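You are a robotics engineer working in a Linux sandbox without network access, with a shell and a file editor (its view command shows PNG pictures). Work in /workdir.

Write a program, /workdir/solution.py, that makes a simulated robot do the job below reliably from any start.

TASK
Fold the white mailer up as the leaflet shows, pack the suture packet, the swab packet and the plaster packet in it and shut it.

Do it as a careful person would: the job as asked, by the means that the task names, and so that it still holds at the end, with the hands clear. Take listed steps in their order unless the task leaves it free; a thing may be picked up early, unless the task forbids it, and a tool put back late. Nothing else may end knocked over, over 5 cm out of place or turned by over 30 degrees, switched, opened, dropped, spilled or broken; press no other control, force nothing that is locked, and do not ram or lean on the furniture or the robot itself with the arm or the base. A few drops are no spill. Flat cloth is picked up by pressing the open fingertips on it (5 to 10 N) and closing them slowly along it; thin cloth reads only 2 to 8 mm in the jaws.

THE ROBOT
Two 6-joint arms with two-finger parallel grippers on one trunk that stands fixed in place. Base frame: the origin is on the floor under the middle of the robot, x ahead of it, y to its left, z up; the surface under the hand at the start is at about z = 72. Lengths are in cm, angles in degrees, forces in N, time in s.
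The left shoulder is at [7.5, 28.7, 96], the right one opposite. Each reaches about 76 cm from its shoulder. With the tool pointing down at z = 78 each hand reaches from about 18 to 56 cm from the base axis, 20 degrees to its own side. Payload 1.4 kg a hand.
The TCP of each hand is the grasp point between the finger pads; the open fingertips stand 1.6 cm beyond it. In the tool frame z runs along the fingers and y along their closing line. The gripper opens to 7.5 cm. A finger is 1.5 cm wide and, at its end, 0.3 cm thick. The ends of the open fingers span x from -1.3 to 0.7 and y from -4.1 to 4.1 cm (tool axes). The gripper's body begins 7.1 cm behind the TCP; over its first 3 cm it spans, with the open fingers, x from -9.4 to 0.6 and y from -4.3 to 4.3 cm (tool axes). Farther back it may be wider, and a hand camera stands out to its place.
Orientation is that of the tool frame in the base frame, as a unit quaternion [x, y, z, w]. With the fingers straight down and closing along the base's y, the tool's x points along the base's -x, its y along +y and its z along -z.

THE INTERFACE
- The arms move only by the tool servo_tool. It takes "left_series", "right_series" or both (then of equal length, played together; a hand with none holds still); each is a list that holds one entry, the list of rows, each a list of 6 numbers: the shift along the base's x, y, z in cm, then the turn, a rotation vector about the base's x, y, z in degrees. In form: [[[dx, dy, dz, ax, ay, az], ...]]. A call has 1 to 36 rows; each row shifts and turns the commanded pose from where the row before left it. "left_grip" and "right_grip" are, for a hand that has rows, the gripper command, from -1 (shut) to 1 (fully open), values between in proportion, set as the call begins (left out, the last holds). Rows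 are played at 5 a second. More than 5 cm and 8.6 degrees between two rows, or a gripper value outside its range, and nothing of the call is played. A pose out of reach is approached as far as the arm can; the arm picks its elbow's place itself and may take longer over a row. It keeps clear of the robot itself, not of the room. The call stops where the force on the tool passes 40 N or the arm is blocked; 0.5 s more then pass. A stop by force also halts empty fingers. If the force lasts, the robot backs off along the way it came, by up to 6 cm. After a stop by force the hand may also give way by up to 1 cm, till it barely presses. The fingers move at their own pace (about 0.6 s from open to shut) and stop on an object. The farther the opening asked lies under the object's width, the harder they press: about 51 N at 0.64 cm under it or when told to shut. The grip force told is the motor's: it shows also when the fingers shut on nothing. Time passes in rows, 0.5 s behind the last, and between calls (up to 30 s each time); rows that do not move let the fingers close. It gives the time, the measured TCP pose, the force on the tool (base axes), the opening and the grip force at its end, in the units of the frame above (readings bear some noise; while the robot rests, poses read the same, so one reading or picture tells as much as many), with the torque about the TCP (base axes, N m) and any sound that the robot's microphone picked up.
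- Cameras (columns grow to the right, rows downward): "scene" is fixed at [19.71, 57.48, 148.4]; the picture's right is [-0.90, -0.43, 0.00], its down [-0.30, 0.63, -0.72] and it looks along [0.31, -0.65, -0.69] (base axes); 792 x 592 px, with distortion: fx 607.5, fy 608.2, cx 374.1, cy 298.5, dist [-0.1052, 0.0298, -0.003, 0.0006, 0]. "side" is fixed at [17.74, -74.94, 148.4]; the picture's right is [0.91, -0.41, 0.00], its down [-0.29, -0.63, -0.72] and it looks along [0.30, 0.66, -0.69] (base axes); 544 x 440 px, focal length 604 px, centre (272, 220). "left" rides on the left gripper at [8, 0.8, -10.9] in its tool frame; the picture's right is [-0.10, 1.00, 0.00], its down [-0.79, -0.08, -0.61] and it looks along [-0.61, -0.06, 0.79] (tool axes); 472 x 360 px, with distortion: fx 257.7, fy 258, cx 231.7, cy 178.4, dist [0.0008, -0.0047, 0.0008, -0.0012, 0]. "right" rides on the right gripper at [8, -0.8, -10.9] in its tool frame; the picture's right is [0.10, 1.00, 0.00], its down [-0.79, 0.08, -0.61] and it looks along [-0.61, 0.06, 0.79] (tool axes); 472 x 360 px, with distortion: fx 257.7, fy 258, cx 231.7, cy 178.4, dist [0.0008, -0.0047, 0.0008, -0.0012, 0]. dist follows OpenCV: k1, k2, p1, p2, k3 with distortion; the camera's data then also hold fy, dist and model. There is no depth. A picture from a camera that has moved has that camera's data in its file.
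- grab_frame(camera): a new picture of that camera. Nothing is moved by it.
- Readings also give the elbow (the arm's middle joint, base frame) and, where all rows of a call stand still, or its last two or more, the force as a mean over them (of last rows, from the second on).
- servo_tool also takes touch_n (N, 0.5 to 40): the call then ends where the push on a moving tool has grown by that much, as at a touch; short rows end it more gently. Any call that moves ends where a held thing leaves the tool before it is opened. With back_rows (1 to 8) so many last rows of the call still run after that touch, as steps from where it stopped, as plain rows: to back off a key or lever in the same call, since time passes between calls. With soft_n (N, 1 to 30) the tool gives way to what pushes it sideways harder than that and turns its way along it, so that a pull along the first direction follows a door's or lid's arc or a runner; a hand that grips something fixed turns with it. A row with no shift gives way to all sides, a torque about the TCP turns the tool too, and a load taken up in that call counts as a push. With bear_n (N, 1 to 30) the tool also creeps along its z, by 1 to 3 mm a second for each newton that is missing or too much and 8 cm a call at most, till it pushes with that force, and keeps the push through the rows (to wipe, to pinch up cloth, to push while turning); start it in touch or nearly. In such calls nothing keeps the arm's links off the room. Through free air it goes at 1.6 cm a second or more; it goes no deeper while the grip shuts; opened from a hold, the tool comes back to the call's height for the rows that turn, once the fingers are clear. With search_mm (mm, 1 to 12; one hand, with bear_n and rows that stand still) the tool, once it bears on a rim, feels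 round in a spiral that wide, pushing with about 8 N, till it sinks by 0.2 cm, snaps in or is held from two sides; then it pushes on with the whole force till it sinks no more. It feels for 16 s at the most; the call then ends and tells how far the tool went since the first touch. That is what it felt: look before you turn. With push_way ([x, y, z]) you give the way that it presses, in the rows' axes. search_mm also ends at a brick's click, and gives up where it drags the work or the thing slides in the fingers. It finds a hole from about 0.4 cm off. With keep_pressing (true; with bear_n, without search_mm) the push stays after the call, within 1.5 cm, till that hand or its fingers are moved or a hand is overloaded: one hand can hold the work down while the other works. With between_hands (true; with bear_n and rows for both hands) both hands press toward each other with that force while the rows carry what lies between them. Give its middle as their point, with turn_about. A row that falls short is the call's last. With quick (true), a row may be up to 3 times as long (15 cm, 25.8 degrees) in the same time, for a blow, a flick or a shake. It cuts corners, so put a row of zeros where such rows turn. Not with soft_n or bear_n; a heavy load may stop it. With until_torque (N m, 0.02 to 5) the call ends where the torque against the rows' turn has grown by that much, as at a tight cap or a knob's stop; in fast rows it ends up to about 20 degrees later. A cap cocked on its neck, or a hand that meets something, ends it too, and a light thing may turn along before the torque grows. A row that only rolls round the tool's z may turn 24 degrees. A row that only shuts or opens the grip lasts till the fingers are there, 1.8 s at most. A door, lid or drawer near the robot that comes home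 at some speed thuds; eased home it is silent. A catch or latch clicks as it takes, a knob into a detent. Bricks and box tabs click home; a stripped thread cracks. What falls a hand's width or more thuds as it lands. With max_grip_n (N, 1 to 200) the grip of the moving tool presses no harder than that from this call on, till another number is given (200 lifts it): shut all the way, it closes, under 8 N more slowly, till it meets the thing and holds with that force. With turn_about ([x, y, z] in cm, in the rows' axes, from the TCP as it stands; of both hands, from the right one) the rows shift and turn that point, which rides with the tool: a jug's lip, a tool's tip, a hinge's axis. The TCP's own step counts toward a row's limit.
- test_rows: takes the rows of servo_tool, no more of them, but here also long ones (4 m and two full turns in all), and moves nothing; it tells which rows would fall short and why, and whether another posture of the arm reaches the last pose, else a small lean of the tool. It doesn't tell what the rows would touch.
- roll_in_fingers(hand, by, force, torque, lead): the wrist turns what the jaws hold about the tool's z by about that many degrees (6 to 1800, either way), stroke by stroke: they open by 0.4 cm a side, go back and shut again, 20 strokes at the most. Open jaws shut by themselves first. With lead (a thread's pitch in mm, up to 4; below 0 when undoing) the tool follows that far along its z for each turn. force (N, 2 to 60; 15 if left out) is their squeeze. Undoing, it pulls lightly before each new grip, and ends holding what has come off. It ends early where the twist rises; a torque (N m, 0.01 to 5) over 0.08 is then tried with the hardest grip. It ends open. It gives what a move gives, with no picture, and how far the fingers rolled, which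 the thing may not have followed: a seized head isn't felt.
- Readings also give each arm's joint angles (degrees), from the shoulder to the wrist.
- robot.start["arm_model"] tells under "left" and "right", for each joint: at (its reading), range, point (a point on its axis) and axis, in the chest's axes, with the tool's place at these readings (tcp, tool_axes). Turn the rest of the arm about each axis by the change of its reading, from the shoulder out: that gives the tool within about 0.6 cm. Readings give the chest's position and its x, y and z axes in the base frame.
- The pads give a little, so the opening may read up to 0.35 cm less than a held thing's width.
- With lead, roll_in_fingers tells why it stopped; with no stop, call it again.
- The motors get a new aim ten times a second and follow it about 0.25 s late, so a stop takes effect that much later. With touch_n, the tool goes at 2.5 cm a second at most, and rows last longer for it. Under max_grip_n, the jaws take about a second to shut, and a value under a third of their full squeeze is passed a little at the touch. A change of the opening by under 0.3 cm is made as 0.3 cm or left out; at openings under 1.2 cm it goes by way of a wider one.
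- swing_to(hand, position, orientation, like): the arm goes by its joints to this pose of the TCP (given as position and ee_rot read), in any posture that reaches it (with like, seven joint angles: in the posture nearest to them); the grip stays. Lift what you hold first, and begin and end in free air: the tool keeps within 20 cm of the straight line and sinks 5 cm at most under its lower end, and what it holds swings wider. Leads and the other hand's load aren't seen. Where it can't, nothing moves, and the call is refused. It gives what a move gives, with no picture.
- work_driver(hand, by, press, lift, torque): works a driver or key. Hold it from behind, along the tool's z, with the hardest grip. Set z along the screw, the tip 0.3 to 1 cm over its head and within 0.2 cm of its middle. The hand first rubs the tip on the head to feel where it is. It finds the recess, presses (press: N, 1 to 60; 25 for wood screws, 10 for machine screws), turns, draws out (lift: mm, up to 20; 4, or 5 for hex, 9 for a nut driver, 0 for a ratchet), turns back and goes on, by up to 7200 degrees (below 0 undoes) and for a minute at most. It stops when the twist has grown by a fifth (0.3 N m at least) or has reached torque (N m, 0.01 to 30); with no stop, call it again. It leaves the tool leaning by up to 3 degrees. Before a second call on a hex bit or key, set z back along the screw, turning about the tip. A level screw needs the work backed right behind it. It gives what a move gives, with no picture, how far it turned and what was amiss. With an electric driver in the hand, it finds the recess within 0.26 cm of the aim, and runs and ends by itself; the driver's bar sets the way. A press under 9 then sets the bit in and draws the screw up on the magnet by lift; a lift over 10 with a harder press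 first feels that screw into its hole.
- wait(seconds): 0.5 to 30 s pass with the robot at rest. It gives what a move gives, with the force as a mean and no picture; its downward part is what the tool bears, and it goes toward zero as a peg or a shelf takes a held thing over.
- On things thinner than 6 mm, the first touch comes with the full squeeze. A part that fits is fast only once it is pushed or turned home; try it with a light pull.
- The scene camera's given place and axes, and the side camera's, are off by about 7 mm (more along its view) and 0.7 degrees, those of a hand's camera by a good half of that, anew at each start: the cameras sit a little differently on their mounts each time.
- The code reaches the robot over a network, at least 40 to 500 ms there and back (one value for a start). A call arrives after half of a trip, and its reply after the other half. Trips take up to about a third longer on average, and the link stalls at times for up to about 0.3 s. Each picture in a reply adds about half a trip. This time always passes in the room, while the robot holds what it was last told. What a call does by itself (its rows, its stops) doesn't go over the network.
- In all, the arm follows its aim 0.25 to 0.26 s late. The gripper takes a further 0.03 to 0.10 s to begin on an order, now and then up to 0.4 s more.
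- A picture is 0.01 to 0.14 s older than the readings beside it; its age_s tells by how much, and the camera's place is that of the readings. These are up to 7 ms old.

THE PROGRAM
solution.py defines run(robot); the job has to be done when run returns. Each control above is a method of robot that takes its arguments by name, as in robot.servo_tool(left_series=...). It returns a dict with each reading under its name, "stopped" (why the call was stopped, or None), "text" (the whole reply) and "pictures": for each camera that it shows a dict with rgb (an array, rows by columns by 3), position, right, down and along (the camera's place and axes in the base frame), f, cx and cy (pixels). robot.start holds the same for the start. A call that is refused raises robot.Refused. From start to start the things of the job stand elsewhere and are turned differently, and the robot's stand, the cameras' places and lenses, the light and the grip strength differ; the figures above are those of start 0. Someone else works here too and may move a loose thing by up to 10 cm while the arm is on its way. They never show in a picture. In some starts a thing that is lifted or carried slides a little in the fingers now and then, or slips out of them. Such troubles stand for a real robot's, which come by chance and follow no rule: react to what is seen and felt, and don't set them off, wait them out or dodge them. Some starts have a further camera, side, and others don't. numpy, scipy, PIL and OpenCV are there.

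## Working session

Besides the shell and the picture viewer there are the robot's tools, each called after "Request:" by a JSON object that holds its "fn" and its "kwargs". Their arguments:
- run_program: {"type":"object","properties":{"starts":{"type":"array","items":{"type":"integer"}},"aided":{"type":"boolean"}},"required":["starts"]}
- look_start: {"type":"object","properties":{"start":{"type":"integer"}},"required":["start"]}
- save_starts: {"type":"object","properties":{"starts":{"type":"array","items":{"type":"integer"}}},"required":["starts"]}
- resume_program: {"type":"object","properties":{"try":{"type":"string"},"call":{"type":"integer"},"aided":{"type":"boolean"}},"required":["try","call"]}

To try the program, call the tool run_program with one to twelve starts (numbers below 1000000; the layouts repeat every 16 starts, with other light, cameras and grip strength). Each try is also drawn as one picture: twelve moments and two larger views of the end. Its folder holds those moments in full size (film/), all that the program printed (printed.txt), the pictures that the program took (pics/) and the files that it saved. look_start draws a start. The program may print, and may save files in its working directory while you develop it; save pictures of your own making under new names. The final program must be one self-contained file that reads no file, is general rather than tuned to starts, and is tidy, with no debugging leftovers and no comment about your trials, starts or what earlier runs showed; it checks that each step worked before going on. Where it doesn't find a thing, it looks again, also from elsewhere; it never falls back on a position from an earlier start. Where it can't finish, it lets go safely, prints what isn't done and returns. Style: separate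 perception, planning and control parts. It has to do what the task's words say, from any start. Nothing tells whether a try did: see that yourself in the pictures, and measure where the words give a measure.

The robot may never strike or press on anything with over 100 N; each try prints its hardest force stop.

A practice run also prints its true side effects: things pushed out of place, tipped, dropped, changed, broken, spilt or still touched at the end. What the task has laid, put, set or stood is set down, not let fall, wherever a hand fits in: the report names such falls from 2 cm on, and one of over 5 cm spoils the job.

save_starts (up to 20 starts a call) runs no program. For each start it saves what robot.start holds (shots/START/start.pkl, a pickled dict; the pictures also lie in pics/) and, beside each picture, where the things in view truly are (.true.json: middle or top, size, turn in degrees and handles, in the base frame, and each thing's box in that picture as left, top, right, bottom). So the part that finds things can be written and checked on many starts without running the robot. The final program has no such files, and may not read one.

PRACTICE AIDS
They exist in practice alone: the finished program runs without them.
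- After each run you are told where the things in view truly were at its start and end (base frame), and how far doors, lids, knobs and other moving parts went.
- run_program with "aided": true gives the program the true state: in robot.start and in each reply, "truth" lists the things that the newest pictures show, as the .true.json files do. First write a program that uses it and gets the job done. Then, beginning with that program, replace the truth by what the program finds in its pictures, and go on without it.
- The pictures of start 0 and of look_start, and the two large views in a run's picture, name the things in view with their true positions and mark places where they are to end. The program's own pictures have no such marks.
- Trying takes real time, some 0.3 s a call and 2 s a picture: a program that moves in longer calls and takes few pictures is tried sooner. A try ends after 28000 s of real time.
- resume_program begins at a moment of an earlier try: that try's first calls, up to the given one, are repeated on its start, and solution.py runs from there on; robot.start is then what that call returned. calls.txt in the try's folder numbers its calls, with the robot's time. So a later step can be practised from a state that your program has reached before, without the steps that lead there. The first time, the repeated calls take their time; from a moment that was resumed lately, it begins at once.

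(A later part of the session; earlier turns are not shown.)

Request:
{"fn": "run_program", "kwargs": {"starts": [152,153,154,155,156,157,158,159,160,161,162,163], "aided": true}}

```text
start 152: the program ran to its end; ended at 1352 s after 531 calls; force stops 0; side effects: none; picture: runs/071_start152/film.png
truly, at the start (base frame, cm): white mailer middle [42.1, -14.9, 72.1], turned -74.0 degrees; suture packet middle [33.6, 25.2, 72.8], turned -100.0 degrees; white mailer inside top [42.5, -14.8, 72.3], turned -74.0 degrees; swab packet middle [52.8, 10.4, 72.8], turned -84.0 degrees; plaster packet middle [39.6, -47.2, 72.8], turned 67.0 degrees; white mailer right front ear middle [37.2, -28.2, 72.1], turned to -0.0 degrees (shut 90.0, open 0.0); white mailer front wall middle [33.9, -17.3, 72.1], turned to 0.0 degrees (shut 90.0, open 0.0); white mailer right outer wall middle [45.6, -27.0, 72.1], turned to -0.0 degrees (shut 90.0, open 0.0); white mailer right wall top middle [46.5, -30.3, 72.1], turned to -0.0 degrees (shut 90.0, open 0.0); white mailer right inner wall middle [47.5, -33.6, 72.1], turned to -0.0 degrees (shut 90.0, open 0.0); white mailer left inner wall middle [36.8, 3.7, 72.1], turned to -0.0 degrees (shut 90.0, open 0.0); white mailer left wall top middle [37.7, 0.4, 72.1], turned to -0.0 degrees (shut 90.0, open 0.0); white mailer left front ear middle [30.9, -6.3, 72.1], turned to -0.0 degrees (shut 90.0, open 0.0); white mailer right back ear middle [53.4, -23.6, 72.2], turned to -0.0 degrees (shut 90.0, open 0.0); white mailer left outer wall middle [38.7, -2.9, 72.1], turned to -0.0 degrees (shut 90.0, open 0.0); white mailer back wall middle [50.4, -12.6, 72.2], turned to 0.0 degrees (shut 90.0, open 0.0)
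truly, at the end (base frame, cm): white mailer middle [41.6, 2.3, 72.1], turned -87.0 degrees; suture packet middle [43.9, 2.1, 73.1], turned -88.0 degrees; plaster packet middle [42.9, 1.6, 76.3], turned 93.0 degrees; suture hank middle [28.8, 41.1, 75.7], turned -90.0 degrees; suture hank middle [28.8, 44.1, 75.7], turned -90.0 degrees; suture hank middle [28.8, 47.1, 75.7], turned -90.0 degrees; suture hank middle [28.8, 50.1, 75.7], turned -90.0 degrees; hank block middle [28.8, 48.5, 73.4], turned -90.0 degrees; suture hank middle [28.8, 53.1, 75.7], turned -90.0 degrees; white mailer left wall top middle [41.1, 11.3, 78.5], turned to 81.6 degrees (shut 90.0, open 0.0); domed lid middle [43.3, 50.0, 75.5], turned -90.0 degrees; white mailer left outer wall middle [41.1, 11.7, 75.3], turned to 89.6 degrees (shut 90.0, open 0.0); white mailer left inner wall middle [41.1, 11.0, 75.5], turned to 97.7 degrees (shut 90.0, open 0.0); white mailer left lid wing middle [41.2, 10.4, 75.9], turned to 92.8 degrees (shut 90.0, open 0.0); white mailer left back ear middle [44.0, 11.5, 75.1], turned to 89.5 degrees (shut 90.0, open 0.0); white mailer right wall top middle [42.2, -6.7, 78.4], turned to 92.7 degrees (shut 90.0, open 0.0)
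truly, parts that move: white mailer right front ear turns from 90 (shut) to 0 (open) degrees: -0 at the start, -6 to 164.8 on the way, 89.5 at the end; white mailer front wall turns from 90 (shut) to 0 (open) degrees: 0 at the start, 0 to 137.8 on the way, 89.2 at the end; white mailer right outer wall turns from 90 (shut) to 0 (open) degrees: -0 at the start, -3 to 90.4 on the way, 89.6 at the end; white mailer right wall top turns from 90 (shut) to 0 (open) degrees: -0 at the start, -5.4 to 97.8 on the way, 92.7 at the end; white mailer right inner wall turns from 90 (shut) to 0 (open) degrees: -0 at the start, -0 to 107.7 on the way, 86.6 at the end; white mailer left inner wall turns from 90 (shut) to 0 (open) degrees: -0 at the start, -0 to 109.8 on the way, 97.7 at the end; white mailer left wall top turns from 90 (shut) to 0 (open) degrees: -0 at the start, -5.4 to 98.2 on the way, 81.6 at the end; white mailer left front ear turns from 90 (shut) to 0 (open) degrees: -0 at the start, -6 to 165.2 on the way, 89.5 at the end
DONE

start 153: the program ran to its end; ended at 1196 s after 490 calls; force stops 0; side effects: none; picture: runs/071_start153/film.png
truly, at the start (base frame, cm): white mailer middle [39.3, 10.5, 72.1], turned -95.0 degrees; suture packet middle [41.1, 48.0, 72.8], turned -169.0 degrees; white mailer inside top [39.7, 10.5, 72.3], turned -95.0 degrees; swab packet middle [64.5, 25.7, 72.8], turned 40.0 degrees; plaster packet middle [42.7, -30.7, 72.8], turned -121.0 degrees; white mailer left front ear middle [31.9, 22.6, 72.1], turned to -0.0 degrees (shut 90.0, open 0.0); white mailer right front ear middle [29.9, -0.1, 72.1], turned to -0.0 degrees (shut 90.0, open 0.0); white mailer left outer wall middle [40.4, 23.0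, 72.1], turned to -0.0 degrees (shut 90.0, open 0.0); white mailer left wall top middle [40.7, 26.4, 72.1], turned to 0.0 degrees (shut 90.0, open 0.0); white mailer front wall middle [30.8, 11.3, 72.1], turned to -0.0 degrees (shut 90.0, open 0.0); white mailer right outer wall middle [38.2, -2.0, 72.1], turned to -0.0 degrees (shut 90.0, open 0.0); white mailer left inner wall middle [41.0, 29.8, 72.1], turned to 0.0 degrees (shut 90.0, open 0.0); white mailer right wall top middle [37.9, -5.4, 72.1], turned to 0.0 degrees (shut 90.0, open 0.0); white mailer right inner wall middle [37.6, -8.8, 72.1], turned to 0.0 degrees (shut 90.0, open 0.0); white mailer left back ear middle [48.7, 21.1, 72.1], turned to 0.0 degrees (shut 90.0, open 0.0); white mailer back wall middle [47.8, 9.7, 72.1], turned to -0.0 degrees (shut 90.0, open 0.0)
truly, at the end (base frame, cm): white mailer middle [42.1, 0.7, 72.1], turned -93.0 degrees; suture packet middle [44.4, 1.5, 73.1], turned 87.0 degrees; white mailer inside top [42.5, 0.7, 72.3], turned -93.0 degrees; swab packet middle [44.0, 1.4, 74.7], turned -91.0 degrees; plaster packet middle [43.7, 0.3, 76.3], turned -92.0 degrees; suture hank middle [38.8, 56.1, 75.7], turned -90.0 degrees; white mailer left wall top middle [42.6, 9.8, 78.5], turned to 82.0 degrees (shut 90.0, open 0.0); white mailer right wall top middle [41.7, -8.3, 78.5], turned to 85.4 degrees (shut 90.0, open 0.0); white mailer left front ear middle [39.5, 9.9, 75.2], turned to 89.5 degrees (shut 90.0, open 0.0); white mailer right front ear middle [38.6, -8.1, 75.2], turned to 89.5 degrees (shut 90.0, open 0.0); white mailer left outer wall middle [42.6, 10.1, 75.3], turned to 89.6 degrees (shut 90.0, open 0.0); suture hank middle [38.8, 59.1, 75.7], turned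 -90.0 degrees; white mailer left inner wall middle [42.6, 9.4, 75.4], turned to 97.3 degrees (shut 90.0, open 0.0); white mailer right outer wall middle [41.7, -8.6, 75.3], turned to 89.6 degrees (shut 90.0, open 0.0); white mailer left lid wing middle [42.7, 8.8, 75.9], turned to 92.4 degrees (shut 90.0, open 0.0); white mailer right inner wall middle [41.7, -7.9, 75.4], turned to 93.9 degrees (shut 90.0, open 0.0)
truly, parts that move: white mailer left front ear turns from 90 (shut) to 0 (open) degrees: -0 at the start, -1.3 to 156.9 on the way, 89.5 at the end; white mailer right front ear turns from 90 (shut) to 0 (open) degrees: -0 at the start, -1.3 to 162.7 on the way, 89.5 at the end; white mailer left outer wall turns from 90 (shut) to 0 (open) degrees: -0 at the start, -1.6 to 90.4 on the way, 89.6 at the end; white mailer left wall top turns from 90 (shut) to 0 (open) degrees: 0 at the start, -5.4 to 98.1 on the way, 82 at the end; white mailer front wall turns from 90 (shut) to 0 (open) degrees: -0 at the start, -0 to 127.8 on the way, 89.2 at the end; white mailer right outer wall turns from 90 (shut) to 0 (open) degrees: -0 at the start, -3 to 90.4 on the way, 89.6 at the end; white mailer left inner wall turns from 90 (shut) to 0 (open) degrees: 0 at the start, 0 to 109.5 on the way, 97.3 at the end; white mailer right wall top turns from 90 (shut) to 0 (open) degrees: 0 at the start, -5.4 to 97.8 on the way, 85.4 at the end
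folding a wing in: a hand fell short in row 1 (row 1: the arm can't take that pose from this posture; short by 0.0 cm and 3.0 degrees)
DONE

start 154: the program ran to its end; ended at 1304 s after 519 calls; force stops 0; side effects: none; picture: runs/071_start154/film.png
truly, at the start (base frame, cm): white mailer middle [39.2, -7.0, 72.1], turned -89.0 degrees; suture packet middle [35.2, 26.6, 72.8], turned 143.0 degrees; white mailer inside top [39.6, -7.0, 72.3], turned -89.0 degrees; swab packet middle [55.9, 17.0, 72.8], turned -37.0 degrees; plaster packet middle [63.1, -27.2, 72.8], turned -47.0 degrees; white mailer front wall middle [30.7, -7.1, 72.1], turned to 0.0 degrees (shut 90.0, open 0.0); white mailer right front ear middle [30.9, -18.5, 72.1], turned to -0.0 degrees (shut 90.0, open 0.0); white mailer right outer wall middle [39.3, -19.5, 72.1], turned to -0.0 degrees (shut 90.0, open 0.0); white mailer left inner wall middle [39.0, 12.4, 72.1], turned to 0.0 degrees (shut 90.0, open 0.0); white mailer left front ear middle [30.7, 4.3, 72.1], turned to -0.0 degrees (shut 90.0, open 0.0); white mailer left wall top middle [39.0, 9.0, 72.1], turned to 0.0 degrees (shut 90.0, open 0.0); white mailer left outer wall middle [39.1, 5.5, 72.1], turned to -0.0 degrees (shut 90.0, open 0.0); white mailer right wall top middle [39.3, -23.0, 72.1], turned to 0.0 degrees (shut 90.0, open 0.0); white mailer back wall middle [47.8, -6.9, 72.1], turned to -0.0 degrees (shut 90.0, open 0.0); white mailer right inner wall middle [39.4, -26.4, 72.1], turned to 0.0 degrees (shut 90.0, open 0.0); white mailer right back ear middle [47.7, -18.3, 72.1], turned to 0.0 degrees (shut 90.0, open 0.0)
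truly, at the end (base frame, cm): white mailer middle [42.7, 0.4, 72.1], turned -92.0 degrees; suture packet middle [44.9, 0.3, 73.1], turned 86.0 degrees; white mailer inside top [43.1, 0.4, 72.3], turned -92.0 degrees; swab packet middle [44.2, 0.9, 74.7], turned -93.0 degrees; plaster packet middle [43.6, -0.4, 76.3], turned 87.0 degrees; suture hank middle [33.8, 41.1, 75.7], turned -90.0 degrees; suture hank middle [33.8, 44.1, 75.7], turned -90.0 degrees; suture hank middle [33.8, 47.1, 75.7], turned -90.0 degrees; suture hank middle [33.8, 50.1, 75.7], turned -90.0 degrees; hank block middle [33.8, 48.5, 73.4], turned -90.0 degrees; suture hank middle [33.8, 53.1, 75.7], turned -90.0 degrees; suture hank middle [33.8, 56.1, 75.7], turned -90.0 degrees; white mailer left wall top middle [43.1, 9.5, 78.5], turned to 81.3 degrees (shut 90.0, open 0.0); white mailer right wall top middle [42.4, -8.6, 78.4], turned to 92.9 degrees (shut 90.0, open 0.0); white mailer left front ear middle [40.0, 9.6, 75.2], turned to 89.5 degrees (shut 90.0, open 0.0); domed lid middle [48.3, 50.0, 75.5], turned -90.0 degrees
truly, parts that move: white mailer front wall turns from 90 (shut) to 0 (open) degrees: 0 at the start, 0 to 125.4 on the way, 89.2 at the end; white mailer right front ear turns from 90 (shut) to 0 (open) degrees: -0 at the start, -1.4 to 162.9 on the way, 89.5 at the end; white mailer right outer wall turns from 90 (shut) to 0 (open) degrees: -0 at the start, -2.7 to 90.4 on the way, 89.6 at the end; white mailer left inner wall turns from 90 (shut) to 0 (open) degrees: 0 at the start, 0 to 106.3 on the way, 97.9 at the end; white mailer left front ear turns from 90 (shut) to 0 (open) degrees: -0 at the start, -1.4 to 162.6 on the way, 89.5 at the end; white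 mailer left wall top turns from 90 (shut) to 0 (open) degrees: 0 at the start, -5.4 to 85.3 on the way, 81.3 at the end; white mailer left outer wall turns from 90 (shut) to 0 (open) degrees: -0 at the start, -1.7 to 90.4 on the way, 89.6 at the end; white mailer right wall top turns from 90 (shut) to 0 (open) degrees: 0 at the start, -5.3 to 98 on the way, 92.9 at the end
DONE

start 155: the program ran to its end; ended at 1344 s after 527 calls; force stops 0; side effects: none; picture: runs/071_start155/film.png
truly, at the start (base frame, cm): white mailer middle [44.1, -11.8, 72.1], turned -88.0 degrees; suture packet middle [49.0, 23.5, 72.8], turned 33.0 degrees; white mailer inside top [44.5, -11.8, 72.3], turned -88.0 degrees; swab packet middle [56.5, 11.1, 72.8], turned 153.0 degrees; plaster packet middle [56.6, -41.6, 72.8], turned 8.0 degrees; white mailer right front ear middle [36.0, -23.4, 72.1], turned to -0.0 degrees (shut 90.0, open 0.0); suture hank middle [43.8, 42.1, 75.7], turned -90.0 degrees; suture hank middle [43.8, 45.1, 75.7], turned -90.0 degrees; suture hank middle [43.8, 39.1, 75.7], turned -90.0 degrees; suture hank middle [43.8, 48.1, 75.7], turned -90.0 degrees; suture hank middle [43.8, 36.1, 75.7], turned -90.0 degrees; suture hank middle [43.8, 51.1, 75.7], turned -90.0 degrees; white mailer front wall middle [35.6, -12.0, 72.1], turned to -0.0 degrees (shut 90.0, open 0.0); hank block middle [43.8, 43.5, 73.4], turned -90.0 degrees; white mailer right outer wall middle [44.5, -24.3, 72.1], turned to -0.0 degrees (shut 90.0, open 0.0); white mailer right wall top middle [44.6, -27.8, 72.1], turned to 0.0 degrees (shut 90.0, open 0.0)
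truly, at the end (base frame, cm): white mailer middle [41.8, -0.9, 72.1], turned -89.0 degrees; white mailer inside top [42.2, -0.9, 72.3], turned -89.0 degrees; plaster packet middle [43.2, -1.4, 76.3], turned 91.0 degrees; suture hank middle [43.8, 36.1, 75.7], turned -90.0 degrees; hank block middle [43.8, 43.5, 73.4], turned -90.0 degrees; white mailer right wall top middle [41.9, -9.9, 78.4], turned to 93.1 degrees (shut 90.0, open 0.0); white mailer right front ear middle [38.8, -10.0, 75.2], turned to 89.5 degrees (shut 90.0, open 0.0); white mailer right outer wall middle [41.9, -10.3, 75.3], turned to 89.6 degrees (shut 90.0, open 0.0); white mailer left wall top middle [41.6, 8.1, 78.5], turned to 80.6 degrees (shut 90.0, open 0.0); white mailer right inner wall middle [41.9, -9.6, 75.3], turned to 86.2 degrees (shut 90.0, open 0.0); white mailer right lid wing middle [42.0, -9.0, 75.9], turned to 93.0 degrees (shut 90.0, open 0.0); white mailer right back ear middle [44.8, -9.9, 75.1], turned to 89.5 degrees (shut 90.0, open 0.0); white mailer left front ear middle [38.6, 8.0, 75.2], turned to 89.5 degrees (shut 90.0, open 0.0); white mailer left outer wall middle [41.6, 8.4, 75.3], turned to 89.6 degrees (shut 90.0, open 0.0); white mailer left inner wall middle [41.6, 7.7, 75.5], turned to 98.7 degrees (shut 90.0, open 0.0); white mailer left lid wing middle [41.7, 7.2, 75.9], turned to 92.9 degrees (shut 90.0, open 0.0)
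truly, parts that move: white mailer right front ear turns from 90 (shut) to 0 (open) degrees: -0 at the start, -2.2 to 163.9 on the way, 89.5 at the end; white mailer front wall turns from 90 (shut) to 0 (open) degrees: -0 at the start, -0 to 135.2 on the way, 89.2 at the end; white mailer right outer wall turns from 90 (shut) to 0 (open) degrees: -0 at the start, -2.6 to 90.4 on the way, 89.6 at the end; white mailer right wall top turns from 90 (shut) to 0 (open) degrees: 0 at the start, -5.5 to 97.9 on the way, 93.1 at the end; white mailer right inner wall turns from 90 (shut) to 0 (open) degrees: 0 at the start, -0.1 to 110.7 on the way, 86.2 at the end; white mailer left wall top turns from 90 (shut) to 0 (open) degrees: 0 at the start, -5.3 to 98.2 on the way, 80.6 at the end; white mailer left inner wall turns from 90 (shut) to 0 (open) degrees: 0 at the start, -0.1 to 108.5 on the way, 98.7 at the end; white mailer left outer wall turns from 90 (shut) to 0 (open) degrees: -0 at the start, -1.6 to 90.4 on the way, 89.6 at the end
DONE

start 156: the program ran to its end; ended at 1211 s after 532 calls; force stops 1, the hardest at 40 N; side effects: none; picture: runs/071_start156/film.png
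truly, at the start (base frame, cm): white mailer middle [49.3, -17.7, 72.1], turned 16.0 degrees; suture packet middle [40.4, 18.5, 72.8], turned -80.0 degrees; white mailer inside top [49.2, -17.3, 72.3], turned 16.0 degrees; swab packet middle [55.3, 22.5, 72.8], turned 41.0 degrees; plaster packet middle [45.5, -42.3, 72.8], turned -144.0 degrees; white mailer left lid wing middle [34.5, -4.3, 72.1], turned to 0.0 degrees (shut 90.0, open 0.0); white mailer tuck flap middle [42.4, 6.3, 72.1], turned to -0.0 degrees (shut 90.0, open 0.0); white mailer left inner wall middle [30.7, -23.1, 72.1], turned to -0.0 degrees (shut 90.0, open 0.0); white mailer left wall top middle [34.0, -22.1, 72.1], turned to -0.0 degrees (shut 90.0, open 0.0); white mailer left back ear middle [36.1, -12.8, 72.1], turned to 0.0 degrees (shut 90.0, open 0.0); white mailer left outer wall middle [37.3, -21.2, 72.1], turned to -0.0 degrees (shut 90.0, open 0.0); white mailer lid middle [44.6, -1.4, 72.1], turned to -0.0 degrees (shut 90.0, open 0.0); white mailer left front ear middle [40.8, -28.9, 72.1], turned to -0.0 degrees (shut 90.0, open 0.0); white mailer back wall middle [47.0, -9.4, 72.1], turned to -0.0 degrees (shut 90.0, open 0.0); white mailer right lid wing middle [54.7, 1.5, 72.1], turned to 0.0 degrees (shut 90.0, open 0.0); white mailer front wall middle [51.7, -25.9, 72.1], turned to 0.0 degrees (shut 90.0, open 0.0)
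truly, at the end (base frame, cm): white mailer middle [41.6, 0.7, 72.1], turned -91.0 degrees; suture packet middle [43.4, 1.2, 73.1], turned -93.0 degrees; white mailer inside top [42.0, 0.7, 72.3], turned -91.0 degrees; swab packet middle [43.0, 0.7, 74.7], turned -91.0 degrees; plaster packet middle [42.3, 0.3, 76.3], turned -92.0 degrees; suture hank middle [38.8, 46.1, 75.7], turned -90.0 degrees; white mailer left wall top middle [41.8, 9.8, 78.5], turned to 80.2 degrees (shut 90.0, open 0.0); hank block middle [38.8, 53.5, 73.4], turned -90.0 degrees; white mailer right wall top middle [41.4, -8.3, 78.4], turned to 92.0 degrees (shut 90.0, open 0.0); white mailer left front ear middle [38.8, 9.8, 75.2], turned to 89.5 degrees (shut 90.0, open 0.0); white mailer left outer wall middle [41.9, 10.1, 75.3], turned to 89.6 degrees (shut 90.0, open 0.0); white mailer left inner wall middle [41.8, 9.4, 75.5], turned to 99.1 degrees (shut 90.0, open 0.0); white mailer right front ear middle [38.4, -8.2, 75.2], turned to 89.5 degrees (shut 90.0, open 0.0); white mailer left lid wing middle [41.9, 8.8, 75.9], turned to 92.4 degrees (shut 90.0, open 0.0); white mailer right outer wall middle [41.4, -8.6, 75.3], turned to 89.6 degrees (shut 90.0, open 0.0); white mailer right inner wall middle [41.4, -7.9, 75.3], turned to 87.4 degrees (shut 90.0, open 0.0)
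truly, parts that move: white mailer left lid wing turns from 90 (shut) to 0 (open) degrees: 0 at the start, -4.5 to 172 on the way, 92.4 at the end; white mailer tuck flap turns from 90 (shut) to 0 (open) degrees: -0 at the start, -0 to 125.3 on the way, 88.2 at the end; white mailer left inner wall turns from 90 (shut) to 0 (open) degrees: -0 at the start, -0 to 107.9 on the way, 99.1 at the end; white mailer left wall top turns from 90 (shut) to 0 (open) degrees: -0 at the start, -5.3 to 99.5 on the way, 80.2 at the end; white mailer left back ear turns from 90 (shut) to 0 (open) degrees: 0 at the start, -11 to 136.7 on the way, 89.5 at the end; white mailer left outer wall turns from 90 (shut) to 0 (open) degrees: -0 at the start, -1.7 to 90.4 on the way, 89.6 at the end; white mailer lid turns from 90 (shut) to 0 (open) degrees: -0 at the start, -16.9 to 91.4 on the way, 91.4 at the end; white mailer left front ear turns from 90 (shut) to 0 (open) degrees: -0 at the start, -6.5 to 160.6 on the way, 89.5 at the end
DONE

start 157: the program ran to its end; ended at 1718 s after 762 calls; force stops 1, the hardest at 40 N; side effects: none; picture: runs/071_start157/film.png
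truly, at the start (base frame, cm): white mailer middle [36.0, -3.9, 72.1], turned -109.0 degrees; suture packet middle [47.2, 28.4, 72.8], turned 91.0 degrees; white mailer inside top [36.4, -4.0, 72.3], turned -109.0 degrees; swab packet middle [31.7, 24.3, 72.8], turned -169.0 degrees; plaster packet middle [48.3, -36.0, 72.8], turned 153.0 degrees; white mailer left front ear middle [31.7, 9.6, 72.1], turned to -0.0 degrees (shut 90.0, open 0.0); white mailer left outer wall middle [40.0, 8.0, 72.1], turned to -0.0 degrees (shut 90.0, open 0.0); white mailer left wall top middle [41.1, 11.3, 72.1], turned to 0.0 degrees (shut 90.0, open 0.0); white mailer left inner wall middle [42.2, 14.5, 72.1], turned to 0.0 degrees (shut 90.0, open 0.0); white mailer right front ear middle [24.4, -12.0, 72.1], turned to -0.0 degrees (shut 90.0, open 0.0); white mailer front wall middle [28.0, -1.2, 72.1], turned to 0.0 degrees (shut 90.0, open 0.0); white mailer right outer wall middle [32.0, -15.7, 72.1], turned to -0.0 degrees (shut 90.0, open 0.0); white mailer right wall top middle [30.9, -19.0, 72.1], turned to 0.0 degrees (shut 90.0, open 0.0); white mailer left back ear middle [47.6, 4.2, 72.1], turned to 0.0 degrees (shut 90.0, open 0.0); white mailer right inner wall middle [29.8, -22.3, 72.1], turned to 0.0 degrees (shut 90.0, open 0.0); white mailer right back ear middle [40.4, -17.3, 72.1], turned to 0.0 degrees (shut 90.0, open 0.0)
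truly, at the end (base frame, cm): white mailer middle [41.9, 0.9, 72.1], turned -89.0 degrees; suture packet middle [43.6, 1.1, 73.1], turned 90.0 degrees; swab packet middle [43.5, 1.4, 74.7], turned 91.0 degrees; plaster packet middle [43.4, 0.3, 76.3], turned -89.0 degrees; hank block middle [33.8, 53.5, 73.4], turned -90.0 degrees; white mailer left wall top middle [41.7, 9.9, 78.5], turned to 81.5 degrees (shut 90.0, open 0.0); white mailer left front ear middle [38.7, 9.9, 75.2], turned to 89.5 degrees (shut 90.0, open 0.0); white mailer right wall top middle [42.0, -8.1, 78.5], turned to 80.7 degrees (shut 90.0, open 0.0); white mailer left outer wall middle [41.7, 10.3, 75.3], turned to 89.6 degrees (shut 90.0, open 0.0); white mailer left inner wall middle [41.7, 9.6, 75.5], turned to 97.7 degrees (shut 90.0, open 0.0); white mailer right front ear middle [39.0, -8.1, 75.2], turned to 89.5 degrees (shut 90.0, open 0.0); white mailer right outer wall middle [42.0, -8.4, 75.3], turned to 89.7 degrees (shut 90.0, open 0.0); white mailer right inner wall middle [42.0, -7.8, 75.5], turned to 99.6 degrees (shut 90.0, open 0.0); white mailer right lid wing middle [42.1, -7.2, 75.9], turned to 92.4 degrees (shut 90.0, open 0.0); white mailer right back ear middle [45.0, -8.0, 75.1], turned to 89.5 degrees (shut 90.0, open 0.0); domed lid middle [48.3, 55.0, 75.5], turned -90.0 degrees
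truly, parts that move: white mailer left front ear turns from 90 (shut) to 0 (open) degrees: -0 at the start, -1.4 to 158.5 on the way, 89.5 at the end; white mailer left outer wall turns from 90 (shut) to 0 (open) degrees: -0 at the start, -1.5 to 90.4 on the way, 89.6 at the end; white mailer left wall top turns from 90 (shut) to 0 (open) degrees: 0 at the start, -5.2 to 98.2 on the way, 81.5 at the end; white mailer left inner wall turns from 90 (shut) to 0 (open) degrees: 0 at the start, -0.1 to 107.3 on the way, 97.7 at the end; white mailer right front ear turns from 90 (shut) to 0 (open) degrees: -0 at the start, -1.4 to 166.8 on the way, 89.5 at the end; white mailer front wall turns from 90 (shut) to 0 (open) degrees: 0 at the start, 0 to 129.2 on the way, 89.3 at the end; white mailer right outer wall turns from 90 (shut) to 0 (open) degrees: -0 at the start, -2.8 to 90.5 on the way, 89.7 at the end; white mailer right wall top turns from 90 (shut) to 0 (open) degrees: 0 at the start, -5.4 to 95.1 on the way, 80.7 at the end
DONE

start 158: the program ran to its end; ended at 1272 s after 510 calls; force stops 0; side effects: none; picture: runs/071_start158/film.png
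truly, at the start (base frame, cm): white mailer middle [35.9, 0.8, 72.1], turned 35.0 degrees; suture packet middle [53.6, 23.8, 72.8], turned 65.0 degrees; white mailer inside top [35.6, 1.1, 72.3], turned 35.0 degrees; swab packet middle [40.7, 32.4, 72.8], turned -175.0 degrees; plaster packet middle [33.4, -43.9, 72.8], turned -75.0 degrees; white mailer left front ear middle [31.3, -12.6, 72.1], turned to -0.0 degrees (shut 90.0, open 0.0); white mailer front wall middle [40.7, -6.2, 72.1], turned to 0.0 degrees (shut 90.0, open 0.0); white mailer left outer wall middle [25.6, -6.3, 72.1], turned to -0.0 degrees (shut 90.0, open 0.0); white mailer left wall top middle [22.7, -8.3, 72.1], turned to -0.0 degrees (shut 90.0, open 0.0); white mailer lid middle [26.2, 14.7, 72.1], turned to -0.0 degrees (shut 90.0, open 0.0); white mailer back wall middle [31.0, 7.8, 72.1], turned to -0.0 degrees (shut 90.0, open 0.0); white mailer left inner wall middle [19.9, -10.2, 72.1], turned to -0.0 degrees (shut 90.0, open 0.0); white mailer right lid wing middle [34.9, 20.7, 72.1], turned to 0.0 degrees (shut 90.0, open 0.0); white mailer right back ear middle [40.4, 14.2, 72.1], turned to 0.0 degrees (shut 90.0, open 0.0); white mailer right front ear middle [50.0, 0.3, 72.1], turned to -0.0 degrees (shut 90.0, open 0.0); white mailer tuck flap middle [21.7, 21.3, 72.1], turned to -0.0 degrees (shut 90.0, open 0.0)
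truly, at the end (base frame, cm): white mailer middle [41.8, 1.8, 72.1], turned -92.0 degrees; suture packet middle [44.0, 1.9, 73.1], turned 88.0 degrees; white mailer inside top [42.2, 1.8, 72.3], turned -92.0 degrees; swab packet middle [43.5, 2.4, 74.7], turned 87.0 degrees; plaster packet middle [43.0, 2.0, 76.3], turned 87.0 degrees; hank block middle [28.8, 48.5, 73.4], turned -90.0 degrees; domed lid middle [43.3, 50.0, 75.5], turned -90.0 degrees; white mailer left wall top middle [42.2, 10.8, 78.5], turned to 81.2 degrees (shut 90.0, open 0.0); white mailer left front ear middle [39.1, 10.9, 75.2], turned to 89.5 degrees (shut 90.0, open 0.0); white mailer right wall top middle [41.5, -7.2, 78.4], turned to 93.0 degrees (shut 90.0, open 0.0); white mailer left outer wall middle [42.2, 11.1, 75.3], turned to 89.6 degrees (shut 90.0, open 0.0); white mailer left inner wall middle [42.2, 10.4, 75.5], turned to 98.0 degrees (shut 90.0, open 0.0); white mailer left lid wing middle [42.2, 9.9, 75.9], turned to 92.7 degrees (shut 90.0, open 0.0); white mailer right front ear middle [38.4, -7.1, 75.2], turned to 89.5 degrees (shut 90.0, open 0.0); white mailer right outer wall middle [41.4, -7.5, 75.3], turned to 89.6 degrees (shut 90.0, open 0.0); white mailer left back ear middle [45.1, 10.7, 75.1], turned to 89.5 degrees (shut 90.0, open 0.0)
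truly, parts that move: white mailer left front ear turns from 90 (shut) to 0 (open) degrees: -0 at the start, -0.1 to 160.1 on the way, 89.5 at the end; white mailer front wall turns from 90 (shut) to 0 (open) degrees: 0 at the start, 0 to 133.2 on the way, 89.2 at the end; white mailer left outer wall turns from 90 (shut) to 0 (open) degrees: -0 at the start, -1.6 to 90.4 on the way, 89.6 at the end; white mailer left wall top turns from 90 (shut) to 0 (open) degrees: -0 at the start, -5.4 to 98.2 on the way, 81.2 at the end; white mailer lid turns from 90 (shut) to 0 (open) degrees: -0 at the start, -18.4 to 91.3 on the way, 91.3 at the end; white mailer back wall turns from 90 (shut) to 0 (open) degrees: -0 at the start, -0.1 to 142.8 on the way, 91.2 at the end; white mailer left inner wall turns from 90 (shut) to 0 (open) degrees: -0 at the start, -0 to 109.9 on the way, 98 at the end; white mailer right lid wing turns from 90 (shut) to 0 (open) degrees: 0 at the start, 0 to 172 on the way, 92.7 at the end
DONE

start 159: the program ran to its end; ended at 1233 s after 500 calls; force stops 0; side effects: none; picture: runs/071_start159/film.png
truly, at the start (base frame, cm): white mailer middle [34.0, 6.9, 72.1], turned -90.0 degrees; suture packet middle [25.6, 37.1, 72.8], turned -93.0 degrees; white mailer inside top [34.4, 6.9, 72.3], turned -90.0 degrees; swab packet middle [53.2, 36.1, 72.8], turned 165.0 degrees; plaster packet middle [35.8, -24.4, 72.8], turned 148.0 degrees; white mailer right front ear middle [25.6, -4.5, 72.1], turned to -0.0 degrees (shut 90.0, open 0.0); white mailer front wall middle [25.5, 6.9, 72.1], turned to 0.0 degrees (shut 90.0, open 0.0); white mailer right outer wall middle [34.0, -5.6, 72.1], turned to -0.0 degrees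 (shut 90.0, open 0.0); white mailer right wall top middle [34.0, -9.1, 72.1], turned to 0.0 degrees (shut 90.0, open 0.0); white mailer right inner wall middle [34.0, -12.5, 72.1], turned to 0.0 degrees (shut 90.0, open 0.0); white mailer right back ear middle [42.4, -4.4, 72.1], turned to 0.0 degrees (shut 90.0, open 0.0); white mailer back wall middle [42.5, 7.0, 72.1], turned to -0.0 degrees (shut 90.0, open 0.0); white mailer left inner wall middle [33.9, 26.3, 72.1], turned to 0.0 degrees (shut 90.0, open 0.0); white mailer left wall top middle [33.9, 22.9, 72.1], turned to 0.0 degrees (shut 90.0, open 0.0); white mailer left front ear middle [25.5, 18.3, 72.1], turned to -0.0 degrees (shut 90.0, open 0.0); white mailer left outer wall middle [33.9, 19.4, 72.1], turned to -0.0 degrees (shut 90.0, open 0.0)
truly, at the end (base frame, cm): white mailer middle [40.6, 1.0, 72.1], turned -92.0 degrees; suture packet middle [42.7, 0.8, 73.1], turned 88.0 degrees; white mailer inside top [41.0, 1.0, 72.3], turned -92.0 degrees; swab packet middle [42.2, 1.2, 74.7], turned 87.0 degrees; plaster packet middle [41.9, 0.4, 76.3], turned -92.0 degrees; suture hank middle [28.8, 51.1, 75.7], turned -90.0 degrees; suture hank middle [28.8, 54.1, 75.7], turned -90.0 degrees; suture hank middle [28.8, 57.1, 75.7], turned -90.0 degrees; white mailer left wall top middle [40.8, 10.0, 78.5], turned to 80.4 degrees (shut 90.0, open 0.0); white mailer right wall top middle [40.3, -8.1, 78.4], turned to 92.9 degrees (shut 90.0, open 0.0); white mailer left front ear middle [37.8, 10.1, 75.2], turned to 89.5 degrees (shut 90.0, open 0.0); white mailer right front ear middle [37.3, -8.0, 75.2], turned to 89.5 degrees (shut 90.0, open 0.0); white mailer left outer wall middle [40.8, 10.3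, 75.3], turned to 89.6 degrees (shut 90.0, open 0.0); suture hank middle [28.8, 60.1, 75.7], turned -90.0 degrees; white mailer left inner wall middle [40.8, 9.6, 75.5], turned to 98.8 degrees (shut 90.0, open 0.0); white mailer right outer wall middle [40.3, -8.4, 75.3], turned to 89.6 degrees (shut 90.0, open 0.0)
truly, parts that move: white mailer right front ear turns from 90 (shut) to 0 (open) degrees: -0 at the start, -2 to 164.4 on the way, 89.5 at the end; white mailer front wall turns from 90 (shut) to 0 (open) degrees: 0 at the start, 0 to 135.5 on the way, 89.2 at the end; white mailer right outer wall turns from 90 (shut) to 0 (open) degrees: -0 at the start, -2.7 to 90.4 on the way, 89.6 at the end; white mailer right wall top turns from 90 (shut) to 0 (open) degrees: 0 at the start, -5.4 to 98.2 on the way, 92.9 at the end; white mailer right inner wall turns from 90 (shut) to 0 (open) degrees: 0 at the start, -0.1 to 111 on the way, 86.4 at the end; white mailer right back ear turns from 90 (shut) to 0 (open) degrees: 0 at the start, -12.1 to 144.8 on the way, 89.5 at the end; white mailer back wall turns from 90 (shut) to 0 (open) degrees: -0 at the start, -0.1 to 143 on the way, 91.2 at the end; white mailer left inner wall turns from 90 (shut) to 0 (open) degrees: 0 at the start, -0.1 to 108.8 on the way, 98.8 at the end
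moving the plaster packet aside: the plaster packet is not in the fingers
DONE

start 160: the program ran to its end; ended at 1168 s after 492 calls; force stops 0; side effects: none; picture: runs/071_start160/film.png
truly, at the start (base frame, cm): white mailer middle [43.9, -9.8, 72.1], turned -96.0 degrees; suture packet middle [37.3, 21.8, 72.8], turned -168.0 degrees; white mailer inside top [44.3, -9.9, 72.3], turned -96.0 degrees; swab packet middle [52.5, 19.5, 72.8], turned -168.0 degrees; plaster packet middle [55.4, -38.9, 72.8], turned -78.0 degrees; white mailer left inner wall middle [46.1, 9.5, 72.1], turned to 0.0 degrees (shut 90.0, open 0.0); white mailer left wall top middle [45.7, 6.1, 72.1], turned to 0.0 degrees (shut 90.0, open 0.0); white mailer left front ear middle [36.9, 2.4, 72.1], turned to -0.0 degrees (shut 90.0, open 0.0); white mailer left outer wall middle [45.4, 2.6, 72.1], turned to -0.0 degrees (shut 90.0, open 0.0); white mailer left back ear middle [53.6, 0.5, 72.1], turned to 0.0 degrees (shut 90.0, open 0.0); white mailer right front ear middle [34.3, -20.2, 72.1], turned to -0.0 degrees (shut 90.0, open 0.0); white mailer front wall middle [35.5, -8.9, 72.1], turned to 0.0 degrees (shut 90.0, open 0.0); suture hank middle [38.8, 41.1, 75.7], turned -90.0 degrees; white mailer right outer wall middle [42.5, -22.3, 72.1], turned to -0.0 degrees (shut 90.0, open 0.0); white mailer right wall top middle [42.1, -25.7, 72.1], turned to 0.0 degrees (shut 90.0, open 0.0); white mailer right inner wall middle [41.8, -29.1, 72.1], turned to 0.0 degrees (shut 90.0, open 0.0)
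truly, at the end (base frame, cm): white mailer middle [41.3, 1.7, 72.1], turned -89.0 degrees; suture packet middle [43.4, 1.8, 73.1], turned 91.0 degrees; swab packet middle [43.1, 1.9, 74.7], turned 91.0 degrees; plaster packet middle [42.8, 1.7, 76.3], turned 90.0 degrees; suture hank middle [38.8, 41.1, 75.7], turned -90.0 degrees; suture hank middle [38.8, 44.1, 75.7], turned -90.0 degrees; hank block middle [38.8, 48.5, 73.4], turned -90.0 degrees; white mailer left wall top middle [41.2, 10.7, 78.5], turned to 81.0 degrees (shut 90.0, open 0.0); white mailer left front ear middle [38.2, 10.6, 75.2], turned to 89.5 degrees (shut 90.0, open 0.0); white mailer right wall top middle [41.4, -7.4, 78.4], turned to 93.0 degrees (shut 90.0, open 0.0); white mailer left outer wall middle [41.2, 11.0, 75.3], turned to 89.6 degrees (shut 90.0, open 0.0); white mailer left inner wall middle [41.2, 10.3, 75.5], turned to 98.2 degrees (shut 90.0, open 0.0); white mailer left lid wing middle [41.4, 9.8, 75.9], turned to 92.1 degrees (shut 90.0, open 0.0); white mailer left back ear middle [44.2, 10.7, 75.1], turned to 89.5 degrees (shut 90.0, open 0.0); white mailer right outer wall middle [41.4, -7.7, 75.3], turned to 89.6 degrees (shut 90.0, open 0.0); white mailer right inner wall middle [41.4, -7.0, 75.3], turned to 86.4 degrees (shut 90.0, open 0.0)
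truly, parts that move: white mailer left inner wall turns from 90 (shut) to 0 (open) degrees: 0 at the start, 0 to 108.2 on the way, 98.2 at the end; white mailer left wall top turns from 90 (shut) to 0 (open) degrees: 0 at the start, -5.3 to 98.2 on the way, 81 at the end; white mailer left front ear turns from 90 (shut) to 0 (open) degrees: -0 at the start, -0 to 157.6 on the way, 89.5 at the end; white mailer left outer wall turns from 90 (shut) to 0 (open) degrees: -0 at the start, -1.6 to 90.4 on the way, 89.6 at the end; white mailer left back ear turns from 90 (shut) to 0 (open) degrees: 0 at the start, -10.3 to 138.8 on the way, 89.5 at the end; white mailer right front ear turns from 90 (shut) to 0 (open) degrees: -0 at the start, -1.3 to 163.3 on the way, 89.5 at the end; white mailer front wall turns from 90 (shut) to 0 (open) degrees: 0 at the start, 0 to 128.6 on the way, 89.2 at the end; white mailer right outer wall turns from 90 (shut) to 0 (open) degrees: -0 at the start, -3 to 90.4 on the way, 89.6 at the end
DONE

start 161: the program ran to its end; ended at 1286 s after 543 calls; force stops 0; side effects: none; picture: runs/071_start161/film.png
truly, at the start (base frame, cm): white mailer middle [38.6, -18.8, 72.1], turned -83.0 degrees; suture packet middle [59.6, 19.8, 72.8], turned -78.0 degrees; white mailer inside top [39.0, -18.8, 72.3], turned -83.0 degrees; swab packet middle [58.6, 2.9, 72.8], turned 59.0 degrees; plaster packet middle [53.3, -44.8, 72.8], turned -49.0 degrees; white mailer right front ear middle [31.6, -31.1, 72.1], turned to -0.0 degrees (shut 90.0, open 0.0); white mailer left inner wall middle [36.3, 0.5, 72.1], turned to 0.0 degrees (shut 90.0, open 0.0); white mailer front wall middle [30.2, -19.8, 72.1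], turned to 0.0 degrees (shut 90.0, open 0.0); white mailer right outer wall middle [40.1, -31.2, 72.1], turned to -0.0 degrees (shut 90.0, open 0.0); white mailer left wall top middle [36.7, -2.9, 72.1], turned to 0.0 degrees (shut 90.0, open 0.0); white mailer right wall top middle [40.5, -34.7, 72.1], turned to 0.0 degrees (shut 90.0, open 0.0); white mailer left front ear middle [28.9, -8.5, 72.1], turned to -0.0 degrees (shut 90.0, open 0.0); white mailer right inner wall middle [40.9, -38.1, 72.1], turned to 0.0 degrees (shut 90.0, open 0.0); white mailer left outer wall middle [37.1, -6.4, 72.1], turned to -0.0 degrees (shut 90.0, open 0.0); white mailer right back ear middle [48.3, -29.1, 72.1], turned to 0.0 degrees (shut 90.0, open 0.0); white mailer back wall middle [47.1, -17.8, 72.1], turned to -0.0 degrees (shut 90.0, open 0.0)
truly, at the end (base frame, cm): white mailer middle [41.6, -0.6, 72.1], turned -91.0 degrees; suture packet middle [43.6, -0.6, 73.1], turned -88.0 degrees; plaster packet middle [42.9, -1.5, 76.3], turned 90.0 degrees; suture hank middle [33.8, 36.1, 75.7], turned -90.0 degrees; suture hank middle [33.8, 39.1, 75.7], turned -90.0 degrees; suture hank middle [33.8, 42.1, 75.7], turned -90.0 degrees; suture hank middle [33.8, 45.1, 75.7], turned -90.0 degrees; suture hank middle [33.8, 48.1, 75.7], turned -90.0 degrees; hank block middle [33.8, 43.5, 73.4], turned -90.0 degrees; suture hank middle [33.8, 51.1, 75.7], turned -90.0 degrees; domed lid middle [48.3, 45.0, 75.5], turned -90.0 degrees; white mailer right wall top middle [41.5, -9.7, 78.4], turned to 93.1 degrees (shut 90.0, open 0.0); white mailer right front ear middle [38.4, -9.6, 75.2], turned to 89.5 degrees (shut 90.0, open 0.0); white mailer left wall top middle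 [41.7, 8.4, 78.5], turned to 81.5 degrees (shut 90.0, open 0.0); white mailer right outer wall middle [41.5, -10.0, 75.3], turned to 89.6 degrees (shut 90.0, open 0.0); white mailer right inner wall middle [41.5, -9.3, 75.3], turned to 86.2 degrees (shut 90.0, open 0.0)
truly, parts that move: white mailer right front ear turns from 90 (shut) to 0 (open) degrees: -0 at the start, -1.4 to 164.8 on the way, 89.5 at the end; white mailer left inner wall turns from 90 (shut) to 0 (open) degrees: 0 at the start, 0 to 108.2 on the way, 97.7 at the end; white mailer front wall turns from 90 (shut) to 0 (open) degrees: 0 at the start, 0 to 124.1 on the way, 89.2 at the end; white mailer right outer wall turns from 90 (shut) to 0 (open) degrees: -0 at the start, -2.9 to 90.4 on the way, 89.6 at the end; white mailer left wall top turns from 90 (shut) to 0 (open) degrees: 0 at the start, -5.5 to 96 on the way, 81.5 at the end; white mailer right wall top turns from 90 (shut) to 0 (open) degrees: 0 at the start, -5.1 to 94.5 on the way, 93.1 at the end; white mailer left front ear turns from 90 (shut) to 0 (open) degrees: -0 at the start, -1.4 to 159.5 on the way, 89.5 at the end; white mailer right inner wall turns from 90 (shut) to 0 (open) degrees: 0 at the start, 0 to 111.3 on the way, 86.2 at the end
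DONE

start 162: the program ran to its end; ended at 1169 s after 485 calls; force stops 0; side effects: none; picture: runs/071_start162/film.png
truly, at the start (base frame, cm): white mailer middle [34.4, 11.7, 72.1], turned -78.0 degrees; suture packet middle [40.5, 43.8, 72.8], turned 6.0 degrees; white mailer inside top [34.8, 11.7, 72.3], turned -78.0 degrees; swab packet middle [51.6, 38.7, 72.8], turned -119.0 degrees; plaster packet middle [37.2, -29.3, 72.8], turned -15.0 degrees; white mailer left inner wall middle [30.3, 30.6, 72.1], turned to 0.0 degrees (shut 90.0, open 0.0); white mailer left wall top middle [31.1, 27.3, 72.1], turned to 0.0 degrees (shut 90.0, open 0.0); white mailer right front ear middle [28.6, -1.2, 72.1], turned to -0.0 degrees (shut 90.0, open 0.0); suture hank middle [33.8, 51.1, 75.7], turned -90.0 degrees; white mailer left outer wall middle [31.8, 23.9, 72.1], turned to -0.0 degrees (shut 90.0, open 0.0); white mailer left back ear middle [40.2, 24.5, 72.1], turned to 0.0 degrees (shut 90.0, open 0.0); white mailer right outer wall middle [37.0, -0.6, 72.1], turned to -0.0 degrees (shut 90.0, open 0.0); suture hank middle [33.8, 54.1, 75.7], turned -90.0 degrees; white mailer right wall top middle [37.8, -4.0, 72.1], turned to 0.0 degrees (shut 90.0, open 0.0); white mailer front wall middle [26.1, 9.9, 72.1], turned to -0.0 degrees (shut 90.0, open 0.0); white mailer right inner wall middle [38.5, -7.3, 72.1], turned to 0.0 degrees (shut 90.0, open 0.0)
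truly, at the end (base frame, cm): white mailer middle [41.4, 1.0, 72.1], turned -93.0 degrees; suture packet middle [43.5, 1.5, 73.1], turned -93.0 degrees; white mailer inside top [41.8, 1.0, 72.3], turned -93.0 degrees; swab packet middle [43.1, 1.5, 74.7], turned 87.0 degrees; plaster packet middle [42.5, -0.1, 76.3], turned 88.0 degrees; suture hank middle [33.8, 51.1, 75.7], turned -90.0 degrees; suture hank middle [33.8, 54.1, 75.7], turned -90.0 degrees; suture hank middle [33.8, 57.1, 75.7], turned -90.0 degrees; white mailer left wall top middle [41.8, 10.0, 78.5], turned to 81.5 degrees (shut 90.0, open 0.0); white mailer right wall top middle [41.0, -8.0, 78.5], turned to 90.4 degrees (shut 90.0, open 0.0); white mailer left front ear middle [38.7, 10.2, 75.2], turned to 89.5 degrees (shut 90.0, open 0.0); white mailer left outer wall middle [41.8, 10.4, 75.3], turned to 89.6 degrees (shut 90.0, open 0.0); white mailer right front ear middle [37.9, -7.9, 75.2], turned to 89.5 degrees (shut 90.0, open 0.0); suture hank middle [33.8, 60.1, 75.7], turned -90.0 degrees; white mailer left inner wall middle [41.7, 9.6, 75.5], turned to 97.8 degrees (shut 90.0, open 0.0); white mailer left lid wing middle [41.8, 9.1, 75.9], turned to 92.5 degrees (shut 90.0, open 0.0)
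truly, parts that move: white mailer left inner wall turns from 90 (shut) to 0 (open) degrees: 0 at the start, 0 to 108.7 on the way, 97.8 at the end; white mailer left wall top turns from 90 (shut) to 0 (open) degrees: 0 at the start, -5.2 to 98.3 on the way, 81.5 at the end; white mailer right front ear turns from 90 (shut) to 0 (open) degrees: -0 at the start, -1.6 to 168.2 on the way, 89.5 at the end; white mailer left outer wall turns from 90 (shut) to 0 (open) degrees: -0 at the start, -1.5 to 90.4 on the way, 89.6 at the end; white mailer left back ear turns from 90 (shut) to 0 (open) degrees: 0 at the start, -11.4 to 136.9 on the way, 89.5 at the end; white mailer right outer wall turns from 90 (shut) to 0 (open) degrees: -0 at the start, -2.8 to 90.4 on the way, 89.6 at the end; white mailer right wall top turns from 90 (shut) to 0 (open) degrees: 0 at the start, -5.2 to 98.2 on the way, 90.4 at the end; white mailer front wall turns from 90 (shut) to 0 (open) degrees: -0 at the start, -0 to 135.2 on the way, 89.3 at the end
DONE

start 163: the program ran to its end; ended at 1205 s after 472 calls; force stops 0; side effects: none; picture: runs/071_start163/film.png
truly, at the start (base frame, cm): white mailer middle [35.3, 5.6, 72.1], turned -92.0 degrees; suture packet middle [37.5, 37.2, 72.8], turned 17.0 degrees; white mailer inside top [35.7, 5.6, 72.3], turned -92.0 degrees; swab packet middle [58.9, 28.5, 72.8], turned -123.0 degrees; plaster packet middle [42.7, -40.2, 72.8], turned -45.0 degrees; white mailer right outer wall middle [34.9, -6.9, 72.1], turned to -0.0 degrees (shut 90.0, open 0.0); white mailer right wall top middle [34.8, -10.4, 72.1], turned to 0.0 degrees (shut 90.0, open 0.0); white mailer right front ear middle [26.6, -5.5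, 72.1], turned to -0.0 degrees (shut 90.0, open 0.0); white mailer right inner wall middle [34.7, -13.8, 72.1], turned to 0.0 degrees (shut 90.0, open 0.0); white mailer right back ear middle [43.4, -6.0, 72.1], turned to 0.0 degrees (shut 90.0, open 0.0); white mailer front wall middle [26.8, 5.9, 72.1], turned to -0.0 degrees (shut 90.0, open 0.0); white mailer back wall middle [43.9, 5.4, 72.1], turned to -0.0 degrees (shut 90.0, open 0.0); white mailer left inner wall middle [35.9, 25.0, 72.1], turned to 0.0 degrees (shut 90.0, open 0.0); white mailer left wall top middle [35.8, 21.6, 72.1], turned to 0.0 degrees (shut 90.0, open 0.0); white mailer left outer wall middle [35.7, 18.1, 72.1], turned to -0.0 degrees (shut 90.0, open 0.0); white mailer left front ear middle [27.3, 17.2, 72.1], turned to -0.0 degrees (shut 90.0, open 0.0)
truly, at the end (base frame, cm): white mailer middle [41.0, 1.4, 72.1], turned -90.0 degrees; suture packet middle [43.5, 1.7, 73.1], turned -91.0 degrees; white mailer inside top [41.4, 1.4, 72.3], turned -90.0 degrees; swab packet middle [42.5, 1.7, 74.7], turned 90.0 degrees; plaster packet middle [42.4, 0.8, 76.3], turned 88.0 degrees; suture hank middle [33.8, 46.1, 75.7], turned -90.0 degrees; suture hank middle [33.8, 49.1, 75.7], turned -90.0 degrees; suture hank middle [33.8, 52.1, 75.7], turned -90.0 degrees; suture hank middle [33.8, 55.1, 75.7], turned -90.0 degrees; white mailer left wall top middle [41.1, 10.4, 78.5], turned to 84.1 degrees (shut 90.0, open 0.0); hank block middle [33.8, 53.5, 73.4], turned -90.0 degrees; white mailer left front ear middle [38.0, 10.4, 75.2], turned to 89.5 degrees (shut 90.0, open 0.0); suture hank middle [33.8, 58.1, 75.7], turned -90.0 degrees; white mailer left outer wall middle [41.1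, 10.8, 75.3], turned to 89.6 degrees (shut 90.0, open 0.0); white mailer right wall top middle [41.0, -7.6, 78.4], turned to 93.0 degrees (shut 90.0, open 0.0); white mailer left inner wall middle [41.1, 10.1, 75.4], turned to 95.2 degrees (shut 90.0, open 0.0)
truly, parts that move: white mailer right outer wall turns from 90 (shut) to 0 (open) degrees: -0 at the start, -2.8 to 90.4 on the way, 89.6 at the end; white mailer right wall top turns from 90 (shut) to 0 (open) degrees: 0 at the start, -5.3 to 97.4 on the way, 93 at the end; white mailer right front ear turns from 90 (shut) to 0 (open) degrees: -0 at the start, -1.3 to 160.6 on the way, 89.5 at the end; white mailer right inner wall turns from 90 (shut) to 0 (open) degrees: 0 at the start, 0 to 110.2 on the way, 86.3 at the end; white mailer right back ear turns from 90 (shut) to 0 (open) degrees: 0 at the start, -1.9 to 144.3 on the way, 89.5 at the end; white mailer front wall turns from 90 (shut) to 0 (open) degrees: -0 at the start, -0 to 134.2 on the way, 89.2 at the end; white mailer back wall turns from 90 (shut) to 0 (open) degrees: -0 at the start, -0.3 to 135.9 on the way, 91.2 at the end; white mailer left inner wall turns from 90 (shut) to 0 (open) degrees: 0 at the start, 0 to 107.8 on the way, 95.2 at the end
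DONE
```

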